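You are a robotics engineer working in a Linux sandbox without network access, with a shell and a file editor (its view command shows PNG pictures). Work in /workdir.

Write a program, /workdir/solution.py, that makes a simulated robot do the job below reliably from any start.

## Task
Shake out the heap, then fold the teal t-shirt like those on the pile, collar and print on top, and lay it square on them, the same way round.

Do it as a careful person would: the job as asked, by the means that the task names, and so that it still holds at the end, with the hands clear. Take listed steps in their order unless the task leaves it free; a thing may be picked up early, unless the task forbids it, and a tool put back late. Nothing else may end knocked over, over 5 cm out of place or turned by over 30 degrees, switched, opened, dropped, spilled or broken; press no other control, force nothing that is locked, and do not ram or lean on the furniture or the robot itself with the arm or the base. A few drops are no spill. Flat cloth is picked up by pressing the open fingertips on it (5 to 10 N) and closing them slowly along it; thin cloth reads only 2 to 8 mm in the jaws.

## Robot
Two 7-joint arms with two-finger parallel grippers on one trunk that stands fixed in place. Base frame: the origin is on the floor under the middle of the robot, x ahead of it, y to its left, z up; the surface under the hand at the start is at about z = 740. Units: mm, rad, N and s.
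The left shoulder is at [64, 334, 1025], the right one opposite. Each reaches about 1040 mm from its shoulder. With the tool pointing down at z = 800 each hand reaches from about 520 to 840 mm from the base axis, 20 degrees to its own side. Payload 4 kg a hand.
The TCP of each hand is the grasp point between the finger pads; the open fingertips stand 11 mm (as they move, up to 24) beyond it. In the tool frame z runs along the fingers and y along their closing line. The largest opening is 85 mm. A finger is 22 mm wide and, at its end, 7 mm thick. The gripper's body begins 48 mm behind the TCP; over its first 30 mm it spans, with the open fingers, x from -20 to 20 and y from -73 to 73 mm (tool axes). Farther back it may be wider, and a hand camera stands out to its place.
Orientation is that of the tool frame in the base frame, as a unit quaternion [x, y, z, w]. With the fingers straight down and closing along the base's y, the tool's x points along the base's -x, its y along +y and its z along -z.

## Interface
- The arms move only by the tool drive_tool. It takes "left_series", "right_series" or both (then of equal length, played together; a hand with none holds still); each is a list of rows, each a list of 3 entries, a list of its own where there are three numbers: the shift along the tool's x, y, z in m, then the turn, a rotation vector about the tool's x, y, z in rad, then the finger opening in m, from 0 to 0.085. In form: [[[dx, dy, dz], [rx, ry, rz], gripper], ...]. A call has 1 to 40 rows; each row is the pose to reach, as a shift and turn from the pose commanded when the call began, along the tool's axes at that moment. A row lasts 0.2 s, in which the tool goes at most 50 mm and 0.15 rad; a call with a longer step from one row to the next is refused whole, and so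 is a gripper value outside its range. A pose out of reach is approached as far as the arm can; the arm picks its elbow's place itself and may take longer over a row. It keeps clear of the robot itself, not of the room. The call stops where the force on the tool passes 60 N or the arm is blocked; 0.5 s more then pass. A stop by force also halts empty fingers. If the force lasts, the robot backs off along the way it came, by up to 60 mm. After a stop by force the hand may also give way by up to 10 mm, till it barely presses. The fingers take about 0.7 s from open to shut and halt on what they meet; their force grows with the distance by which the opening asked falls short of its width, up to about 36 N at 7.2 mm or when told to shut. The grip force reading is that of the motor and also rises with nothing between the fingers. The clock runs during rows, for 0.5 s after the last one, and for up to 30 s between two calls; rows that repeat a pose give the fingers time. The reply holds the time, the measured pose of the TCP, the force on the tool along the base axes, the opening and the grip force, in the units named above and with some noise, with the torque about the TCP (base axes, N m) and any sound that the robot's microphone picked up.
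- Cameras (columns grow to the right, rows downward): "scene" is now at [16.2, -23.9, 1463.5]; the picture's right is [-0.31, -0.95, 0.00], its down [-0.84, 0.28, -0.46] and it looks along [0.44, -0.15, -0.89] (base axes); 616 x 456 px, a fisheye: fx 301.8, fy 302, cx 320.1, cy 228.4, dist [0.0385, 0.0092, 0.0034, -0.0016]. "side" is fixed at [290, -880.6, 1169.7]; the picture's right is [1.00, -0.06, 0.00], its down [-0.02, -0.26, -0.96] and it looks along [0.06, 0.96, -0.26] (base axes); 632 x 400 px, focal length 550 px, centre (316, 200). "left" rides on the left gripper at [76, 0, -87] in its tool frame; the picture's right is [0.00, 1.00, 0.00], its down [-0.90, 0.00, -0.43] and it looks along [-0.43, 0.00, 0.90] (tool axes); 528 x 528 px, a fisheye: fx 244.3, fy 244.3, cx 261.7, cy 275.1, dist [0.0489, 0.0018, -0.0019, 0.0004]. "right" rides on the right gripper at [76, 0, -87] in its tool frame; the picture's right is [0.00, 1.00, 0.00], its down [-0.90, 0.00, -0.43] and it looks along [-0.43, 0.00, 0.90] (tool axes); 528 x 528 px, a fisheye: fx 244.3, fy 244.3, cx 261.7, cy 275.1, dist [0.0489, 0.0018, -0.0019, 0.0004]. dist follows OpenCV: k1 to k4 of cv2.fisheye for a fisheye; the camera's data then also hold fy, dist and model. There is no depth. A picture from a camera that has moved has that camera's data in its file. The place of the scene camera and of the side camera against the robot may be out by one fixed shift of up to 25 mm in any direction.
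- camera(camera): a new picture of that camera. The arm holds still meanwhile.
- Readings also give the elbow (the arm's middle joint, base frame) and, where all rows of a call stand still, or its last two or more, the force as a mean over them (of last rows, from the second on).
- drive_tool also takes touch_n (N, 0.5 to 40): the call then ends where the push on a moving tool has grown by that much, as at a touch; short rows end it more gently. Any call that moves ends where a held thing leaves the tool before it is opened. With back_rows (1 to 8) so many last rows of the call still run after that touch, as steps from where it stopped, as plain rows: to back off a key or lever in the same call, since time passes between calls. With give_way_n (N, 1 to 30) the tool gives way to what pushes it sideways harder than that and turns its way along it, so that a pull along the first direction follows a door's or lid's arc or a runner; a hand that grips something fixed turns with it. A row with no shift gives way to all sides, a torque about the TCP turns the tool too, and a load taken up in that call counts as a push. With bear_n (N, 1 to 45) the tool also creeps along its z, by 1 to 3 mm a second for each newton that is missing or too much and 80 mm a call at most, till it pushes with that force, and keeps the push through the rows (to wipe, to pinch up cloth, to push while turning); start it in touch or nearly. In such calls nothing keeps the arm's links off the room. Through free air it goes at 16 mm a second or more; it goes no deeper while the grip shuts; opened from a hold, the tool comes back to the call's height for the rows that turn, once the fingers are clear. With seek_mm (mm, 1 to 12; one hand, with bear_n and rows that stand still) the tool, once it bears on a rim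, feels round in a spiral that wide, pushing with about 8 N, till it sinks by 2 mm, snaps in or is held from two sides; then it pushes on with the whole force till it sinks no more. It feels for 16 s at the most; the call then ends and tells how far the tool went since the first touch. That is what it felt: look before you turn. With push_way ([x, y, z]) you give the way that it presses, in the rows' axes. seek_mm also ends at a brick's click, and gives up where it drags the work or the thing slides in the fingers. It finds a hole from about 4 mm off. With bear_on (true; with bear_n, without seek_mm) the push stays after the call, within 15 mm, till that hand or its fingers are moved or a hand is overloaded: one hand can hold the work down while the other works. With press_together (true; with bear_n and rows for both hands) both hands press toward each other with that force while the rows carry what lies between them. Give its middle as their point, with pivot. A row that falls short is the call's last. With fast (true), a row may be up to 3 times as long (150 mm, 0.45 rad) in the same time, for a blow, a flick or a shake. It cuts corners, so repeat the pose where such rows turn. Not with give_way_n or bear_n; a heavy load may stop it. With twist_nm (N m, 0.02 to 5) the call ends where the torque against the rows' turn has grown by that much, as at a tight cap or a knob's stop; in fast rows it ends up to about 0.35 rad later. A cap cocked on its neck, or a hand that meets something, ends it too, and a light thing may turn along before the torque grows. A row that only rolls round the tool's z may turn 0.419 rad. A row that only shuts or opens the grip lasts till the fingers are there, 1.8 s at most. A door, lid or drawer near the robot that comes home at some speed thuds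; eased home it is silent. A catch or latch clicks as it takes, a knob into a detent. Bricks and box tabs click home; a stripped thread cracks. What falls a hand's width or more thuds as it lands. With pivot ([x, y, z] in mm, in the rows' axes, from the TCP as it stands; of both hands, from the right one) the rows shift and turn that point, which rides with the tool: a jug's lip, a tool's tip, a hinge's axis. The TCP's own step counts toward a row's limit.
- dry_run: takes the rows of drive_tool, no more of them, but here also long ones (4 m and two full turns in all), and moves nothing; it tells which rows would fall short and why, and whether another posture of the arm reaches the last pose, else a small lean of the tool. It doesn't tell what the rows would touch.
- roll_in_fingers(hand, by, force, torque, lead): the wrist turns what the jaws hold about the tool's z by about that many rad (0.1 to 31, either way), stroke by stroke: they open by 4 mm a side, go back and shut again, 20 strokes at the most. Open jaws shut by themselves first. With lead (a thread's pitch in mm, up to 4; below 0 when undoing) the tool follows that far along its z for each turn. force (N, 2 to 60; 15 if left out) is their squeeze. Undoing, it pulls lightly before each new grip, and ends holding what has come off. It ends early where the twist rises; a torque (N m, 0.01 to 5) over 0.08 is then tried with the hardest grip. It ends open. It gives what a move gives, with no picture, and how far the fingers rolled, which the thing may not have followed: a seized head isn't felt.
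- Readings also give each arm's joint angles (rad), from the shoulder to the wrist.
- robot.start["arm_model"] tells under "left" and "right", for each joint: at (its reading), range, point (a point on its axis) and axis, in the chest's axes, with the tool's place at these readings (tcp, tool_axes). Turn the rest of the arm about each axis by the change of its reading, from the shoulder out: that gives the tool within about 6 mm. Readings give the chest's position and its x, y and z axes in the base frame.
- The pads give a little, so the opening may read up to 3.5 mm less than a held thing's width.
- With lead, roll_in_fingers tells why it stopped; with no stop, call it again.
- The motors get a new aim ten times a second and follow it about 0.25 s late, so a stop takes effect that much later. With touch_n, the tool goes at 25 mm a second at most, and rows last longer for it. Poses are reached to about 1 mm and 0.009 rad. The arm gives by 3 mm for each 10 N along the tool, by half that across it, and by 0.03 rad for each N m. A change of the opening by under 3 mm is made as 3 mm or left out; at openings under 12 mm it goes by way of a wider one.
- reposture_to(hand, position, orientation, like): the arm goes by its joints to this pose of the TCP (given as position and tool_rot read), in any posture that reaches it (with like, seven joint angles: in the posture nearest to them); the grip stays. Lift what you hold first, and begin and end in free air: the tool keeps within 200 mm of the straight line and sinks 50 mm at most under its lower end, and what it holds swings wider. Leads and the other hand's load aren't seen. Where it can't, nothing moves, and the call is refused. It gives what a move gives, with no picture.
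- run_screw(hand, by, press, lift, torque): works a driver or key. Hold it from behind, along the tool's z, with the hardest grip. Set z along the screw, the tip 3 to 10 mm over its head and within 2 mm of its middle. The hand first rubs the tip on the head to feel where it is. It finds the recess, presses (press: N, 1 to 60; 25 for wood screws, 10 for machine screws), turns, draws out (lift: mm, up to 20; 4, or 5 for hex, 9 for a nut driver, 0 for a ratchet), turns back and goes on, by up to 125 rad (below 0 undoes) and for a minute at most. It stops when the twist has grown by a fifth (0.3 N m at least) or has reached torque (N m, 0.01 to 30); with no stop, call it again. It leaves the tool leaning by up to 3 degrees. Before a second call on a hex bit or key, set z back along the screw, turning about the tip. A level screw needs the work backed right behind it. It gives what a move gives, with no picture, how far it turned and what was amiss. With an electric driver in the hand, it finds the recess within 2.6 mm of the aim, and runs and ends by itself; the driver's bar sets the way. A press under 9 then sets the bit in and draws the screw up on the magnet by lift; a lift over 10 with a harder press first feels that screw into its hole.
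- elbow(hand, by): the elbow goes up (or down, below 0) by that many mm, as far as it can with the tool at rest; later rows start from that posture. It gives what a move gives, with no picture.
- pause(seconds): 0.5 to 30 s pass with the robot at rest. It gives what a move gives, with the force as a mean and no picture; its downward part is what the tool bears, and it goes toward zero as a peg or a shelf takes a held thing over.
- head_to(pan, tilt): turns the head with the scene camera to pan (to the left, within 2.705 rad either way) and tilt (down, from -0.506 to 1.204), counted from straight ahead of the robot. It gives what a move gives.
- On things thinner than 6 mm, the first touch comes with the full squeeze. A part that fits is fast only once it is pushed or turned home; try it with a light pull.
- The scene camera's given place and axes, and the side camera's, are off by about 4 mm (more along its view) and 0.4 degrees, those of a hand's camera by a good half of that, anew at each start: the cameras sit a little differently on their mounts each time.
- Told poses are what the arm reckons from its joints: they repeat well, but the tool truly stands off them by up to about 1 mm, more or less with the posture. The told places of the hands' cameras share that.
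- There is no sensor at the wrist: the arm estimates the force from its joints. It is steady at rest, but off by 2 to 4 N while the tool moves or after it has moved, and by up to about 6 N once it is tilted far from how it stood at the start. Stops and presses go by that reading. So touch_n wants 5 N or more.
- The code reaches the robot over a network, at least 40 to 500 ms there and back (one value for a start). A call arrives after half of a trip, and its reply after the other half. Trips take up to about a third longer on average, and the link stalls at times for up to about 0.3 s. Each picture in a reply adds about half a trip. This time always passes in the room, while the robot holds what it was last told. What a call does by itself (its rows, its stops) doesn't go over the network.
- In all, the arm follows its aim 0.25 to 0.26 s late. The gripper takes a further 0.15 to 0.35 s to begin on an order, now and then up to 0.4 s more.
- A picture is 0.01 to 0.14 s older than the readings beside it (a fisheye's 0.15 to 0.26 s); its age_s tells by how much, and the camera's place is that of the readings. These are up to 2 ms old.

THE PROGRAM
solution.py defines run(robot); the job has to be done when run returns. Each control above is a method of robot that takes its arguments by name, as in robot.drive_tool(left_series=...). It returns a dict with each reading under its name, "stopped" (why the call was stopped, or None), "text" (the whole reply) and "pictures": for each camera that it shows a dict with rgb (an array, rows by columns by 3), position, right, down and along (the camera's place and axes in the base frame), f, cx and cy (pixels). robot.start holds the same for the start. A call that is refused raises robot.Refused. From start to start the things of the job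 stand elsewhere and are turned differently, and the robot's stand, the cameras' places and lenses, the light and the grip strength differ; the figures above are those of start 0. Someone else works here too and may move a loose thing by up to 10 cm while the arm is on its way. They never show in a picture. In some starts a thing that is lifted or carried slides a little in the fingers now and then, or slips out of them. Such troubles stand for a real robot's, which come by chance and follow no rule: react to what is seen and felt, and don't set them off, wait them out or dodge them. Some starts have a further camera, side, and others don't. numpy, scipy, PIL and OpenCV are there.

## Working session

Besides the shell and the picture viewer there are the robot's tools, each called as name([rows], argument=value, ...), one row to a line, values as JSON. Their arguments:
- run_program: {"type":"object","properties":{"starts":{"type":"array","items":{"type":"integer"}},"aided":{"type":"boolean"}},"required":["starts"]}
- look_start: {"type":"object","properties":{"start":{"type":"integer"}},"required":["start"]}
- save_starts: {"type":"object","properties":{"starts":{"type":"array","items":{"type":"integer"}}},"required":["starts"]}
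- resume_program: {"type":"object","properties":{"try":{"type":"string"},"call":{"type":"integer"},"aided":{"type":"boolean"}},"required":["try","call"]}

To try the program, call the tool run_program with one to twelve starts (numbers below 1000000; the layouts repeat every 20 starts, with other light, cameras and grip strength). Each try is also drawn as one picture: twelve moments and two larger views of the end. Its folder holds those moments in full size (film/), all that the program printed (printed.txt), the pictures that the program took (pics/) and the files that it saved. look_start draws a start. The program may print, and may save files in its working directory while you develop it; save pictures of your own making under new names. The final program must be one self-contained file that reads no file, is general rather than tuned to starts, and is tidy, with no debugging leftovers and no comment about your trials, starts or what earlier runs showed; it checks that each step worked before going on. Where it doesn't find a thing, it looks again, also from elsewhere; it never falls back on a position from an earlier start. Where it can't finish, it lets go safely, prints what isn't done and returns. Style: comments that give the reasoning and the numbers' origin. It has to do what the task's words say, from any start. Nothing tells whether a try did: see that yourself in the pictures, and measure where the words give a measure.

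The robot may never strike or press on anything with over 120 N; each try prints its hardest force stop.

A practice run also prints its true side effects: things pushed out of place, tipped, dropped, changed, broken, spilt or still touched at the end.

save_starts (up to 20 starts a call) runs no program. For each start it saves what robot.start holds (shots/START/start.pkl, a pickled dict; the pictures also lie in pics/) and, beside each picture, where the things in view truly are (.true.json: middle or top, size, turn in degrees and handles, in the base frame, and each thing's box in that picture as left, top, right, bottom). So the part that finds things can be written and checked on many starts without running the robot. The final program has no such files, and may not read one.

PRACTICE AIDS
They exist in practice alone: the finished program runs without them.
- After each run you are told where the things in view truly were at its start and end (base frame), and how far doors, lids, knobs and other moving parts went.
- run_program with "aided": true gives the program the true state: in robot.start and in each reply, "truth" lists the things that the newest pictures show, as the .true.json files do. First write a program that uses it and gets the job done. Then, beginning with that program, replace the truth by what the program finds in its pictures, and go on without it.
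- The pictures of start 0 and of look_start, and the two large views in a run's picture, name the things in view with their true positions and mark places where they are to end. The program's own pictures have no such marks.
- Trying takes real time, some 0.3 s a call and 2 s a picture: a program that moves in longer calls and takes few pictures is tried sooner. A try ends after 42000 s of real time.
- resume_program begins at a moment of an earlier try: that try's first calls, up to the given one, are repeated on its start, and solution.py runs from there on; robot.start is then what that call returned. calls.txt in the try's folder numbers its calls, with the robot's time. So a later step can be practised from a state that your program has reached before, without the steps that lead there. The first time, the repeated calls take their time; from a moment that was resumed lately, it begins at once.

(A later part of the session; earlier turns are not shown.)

View /workdir/view/a.png

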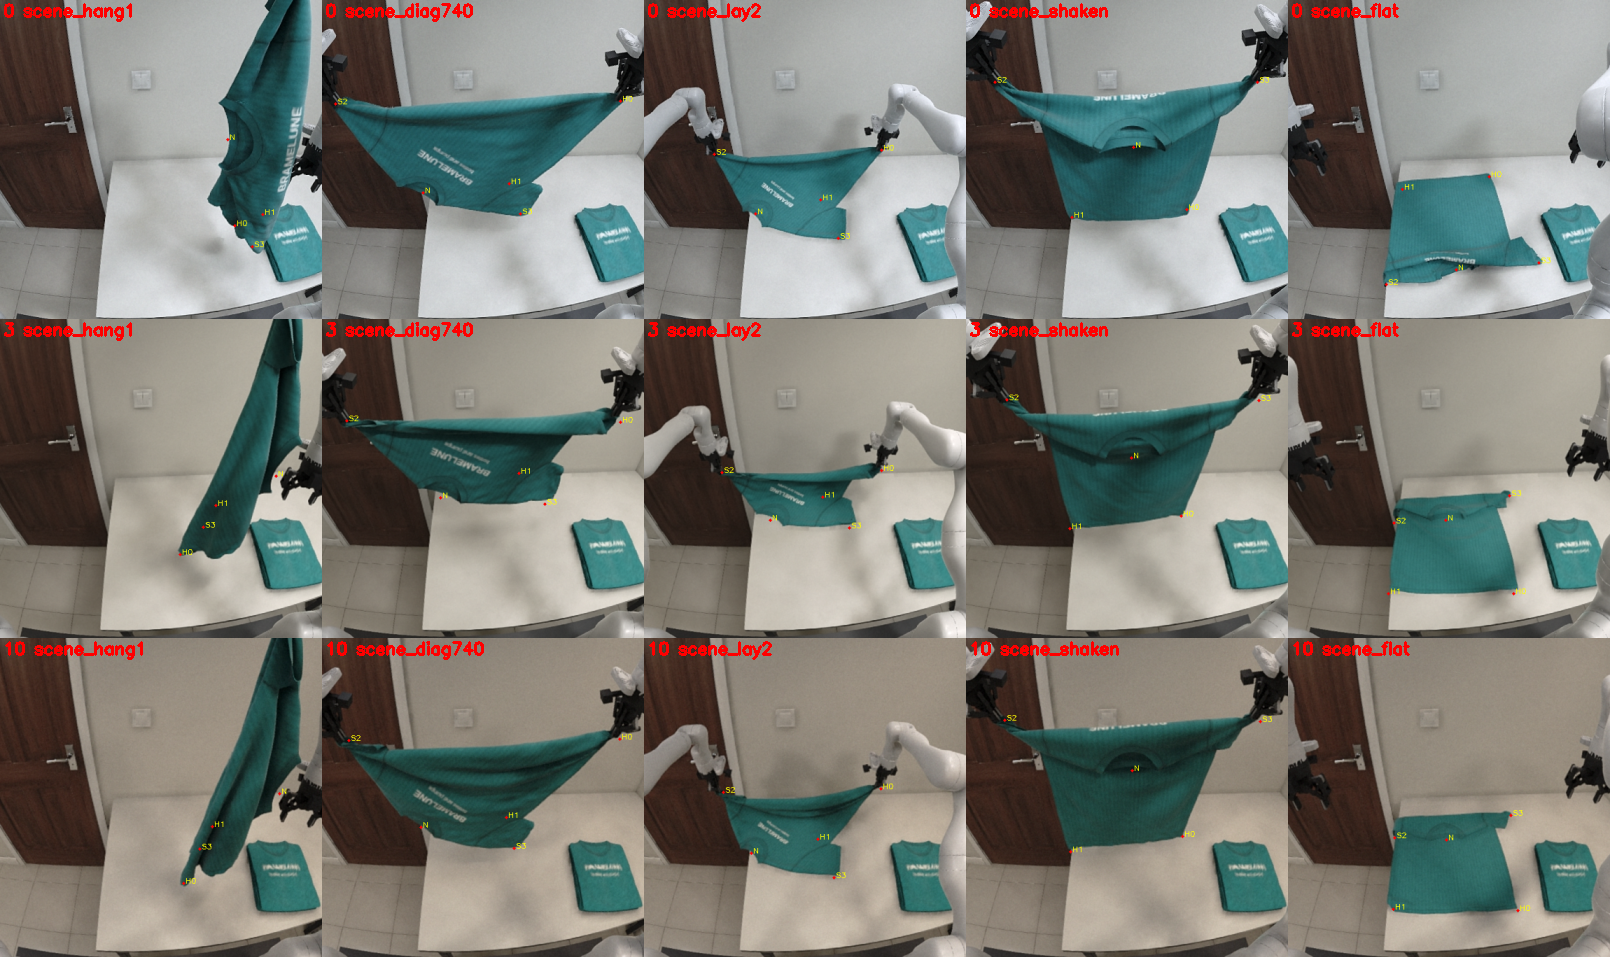

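```bash
cd /workdir/dev; python3 - <<'E'
import re,json,numpy as np,glob,pickle
L=open('../runs/005_start3/log.txt').read().split('\n')
for i,l in enumerate(L):
    if l.startswith('#') and '| l' in l:
        m=re.findall(r'\| (\w) (\[.*?\])',l); st=json.loads(L[i+2][6:])
        out=l.split('|')[0][:44].ljust(44)
        for (h,p),k in zip(m,('left','right')):
            if k in st: out+=str(np.round(np.array(json.loads(p))-st[k][:3],1)).ljust(20)
        print(out)
for s in range(20):
    T=[t for t in json.load(open(f'../shots/{s}/pics/000_scene.true.json'))['things'] if t['name'].startswith('folded')]
    t=max(T,key=lambda t:t['centre'][2]); a=np.radians(t['yaw']+90); c=np.array(t['centre'][:2]); u=np.array([np.cos(a),np.sin(a)]); v=np.array([-u[1],u[0]])
    d=lambda p,z: int(np.linalg.norm(np.r_[p,z]-[60,330,1025]))
    print(s,c,round(np.degrees(a)),'b',d(c+u*106+v*128,805),'e',d(c+u*206+v*128,1137),'nearright',d(c-u*170-v*128,805),'leftedge y',int((c+u*186+v*143)[1]),int((c-u*186+v*143)[1]))
d=pickle.load(open('../shots/0/start.pkl','rb')); print(d['arm_model']['left']['range'])
E
```

```text
#1 [    5s, 7.9] rep                        [0. 0. 0.]          
#2 [   11s, 16.0] rep                       [0.1 0.  0. ]       [ 0.  -0.4  0.1]    
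#3 [   12s, 17.6] head                      [0. 0. 0.]          [ 0.  -0.3  0. ]    
#4 [   14s, 21.2] go (14 rows)              [-0.3  0.4 -0.4]    [ 0.  -0.4  0.1]    
#5 [   23s, 22.5] down (3 rows)             [ 0.8 -0.9  3.9]    [ 0.  -0.3  0.1]    
#6 [  166s, 28.8] close (2 rows)            [ 1.3 -1.2  3.2]    [ 0.  -0.3  0.1]    
#7 [  247s, 32.6] lift (11 rows)            [ 0.3  0.1 -0.5]    [0.2 0.  0.1]       
#9 [  312s, 36.3] lay1 (14 rows)            [0.3 0.4 0.1]       [ 0.  -0.1  0.1]    
#11 [  365s, 39.0] go (5 rows)              [ 0.  -0.6 -0.2]    [-0.4 -1.5  0.1]    
#13 [  395s, 40.7] down (4 rows)            [-0.2 -0.4  0. ]    [ 2.2 -0.4  5.1]    
#14 [  524s, 46.5] close (2 rows)           [-0.2 -0.4 -0.2]    [ 2.6 -0.4  5.1]    
#15 [  605s, 50.5] diag (12 rows)           [ 0.2 -0.1  0.3]    [-0.2  0.4 -0.3]    
#17 [  636s, 52.0] stretch (3 rows)         [ 0.1 -0.3  0.7]    [-0.7  0.   0.8]    
#19 [  700s, 55.4] lay2 (12 rows)           [-0.9 -1.8  1.2]    [-0.1  1.6  0.3]    
#21 [  743s, 57.4] lower H (4 rows)         [-0.5  0.5  0.3]    [0.  0.1 0.1]       
#22 [  770s, 58.8] open (1 rows)            [-0.5  0.1  0.1]    [-0.1 -0.2  0.2]    
#23 [  815s, 61.4] go (8 rows)              [-0.5  0.2  0. ]    [-0.3  0.7  0.6]    
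#26 [  846s, 63.1] go (3 rows)              [-0.5  0.1  0.2]    [ 0.6 -0.1 -0.6]    
#27 [  860s, 64.0] down (1 rows)            [-0.6  0.1  0.2]    [ 1.1 -0.2  2.9]    
#28 [  962s, 70.0] close (2 rows)           [-0.6  0.1  0.2]    [0.9 0.3 2.5]       
#29 [ 1021s, 73.3] sleeves (12 rows)        [-0.6  0.1  0. ]    [-0.5 -0.8  0.1]    
#31 [ 1046s, 74.8] stretch (3 rows)         [-0.2 -0.1  0.1]    [0.6 0.2 0.2]       
#33 [ 1119s, 79.9] shake (12 rows)          [-0.4 -0.2 -0.2]    [ 0.4 -0.6  0.5]    
#35 [ 1184s, 85.0] lay3 (19 rows)           [ 0.2 -0.4  2. ]    [ 0.7 -0.7  1.7]    
#37 [ 1209s, 87.1] open (1 rows)            [-0.3  0.1  0.1]    [-0.2 -0.7  0.2]    
#38 [ 1234s, 90.3] away (8 rows)            [-0.3  0.  -0.7]    [ 1.2  0.7 -0.3]    
#39 [ 1236s, 93.0] pause                    [-0.3  0.  -0.7]    [ 1.2  0.8 -0.3]    
#41 [ 1239s, 96.0] pause                    [-0.3  0.  -0.7]    [ 1.2  0.8 -0.3]    
#42 [ 1241s, 99.2] look (9 rows)            [ 0.2  0.7 -0.2]    [ 1.2  0.8 -0.4]    
#44 [ 1244s, 102.1] pause                   [0.  0.7 0.3]       [ 1.1  0.8 -0.3]    
0 [ 406. -610.] 1 b 952 e 984 nearright 1107 leftedge y -463 -470
1 [ 416. -560.] -1 b 920 e 957 nearright 1054 leftedge y -420 -413
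2 [ 414. -598.] 0 b 948 e 982 nearright 1094 leftedge y -455 -455
3 [ 421. -587.] -6 b 959 e 1003 nearright 1064 leftedge y -464 -425
4 [ 435. -561.] -10 b 955 e 1006 nearright 1028 leftedge y -452 -387
5 [ 406. -501.] 6 b 848 e 875 nearright 1018 leftedge y -339 -378
6 [ 408. -532.] 4 b 880 e 909 nearright 1042 leftedge y -376 -402
7 [ 395. -496.] 1 b 851 e 886 nearright 996 leftedge y -349 -356
8 [ 432. -518.] -1 b 894 e 934 nearright 1017 leftedge y -378 -371
9 [ 430. -562.] 8 b 905 e 929 nearright 1087 leftedge y -394 -446
10 [ 420. -571.] -10 b 956 e 1006 nearright 1035 leftedge y -462 -397
11 [ 439. -627.] -15 b 1026 e 1082 nearright 1075 leftedge y -537 -440
12 [ 419. -476.] -3 b 859 e 902 nearright 968 leftedge y -342 -323
13 [ 420. -507.] 8 b 855 e 880 nearright 1033 leftedge y -339 -391
14 [ 441. -590.] 5 b 942 e 971 nearright 1107 leftedge y -431 -463
15 [ 403. -558.] -1 b 912 e 948 nearright 1050 leftedge y -418 -411
16 [ 428. -560.] 7 b 905 e 931 nearright 1082 leftedge y -395 -440
17 [ 412. -510.] 5 b 861 e 890 nearright 1025 leftedge y -351 -383
18 [ 410. -636.] 7 b 961 e 982 nearright 1152 leftedge y -471 -516
19 [ 420. -560.] -9 b 944 e 993 nearright 1028 leftedge y -447 -389
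[[-3.05433, 3.05433], [-2.19911, 2.19911], [-3.05433, 3.05433], [0.03491, 2.53073], [-3.05433, 3.05433], [-2.04204, 2.04204], [-3.05433, 3.05433]]
```

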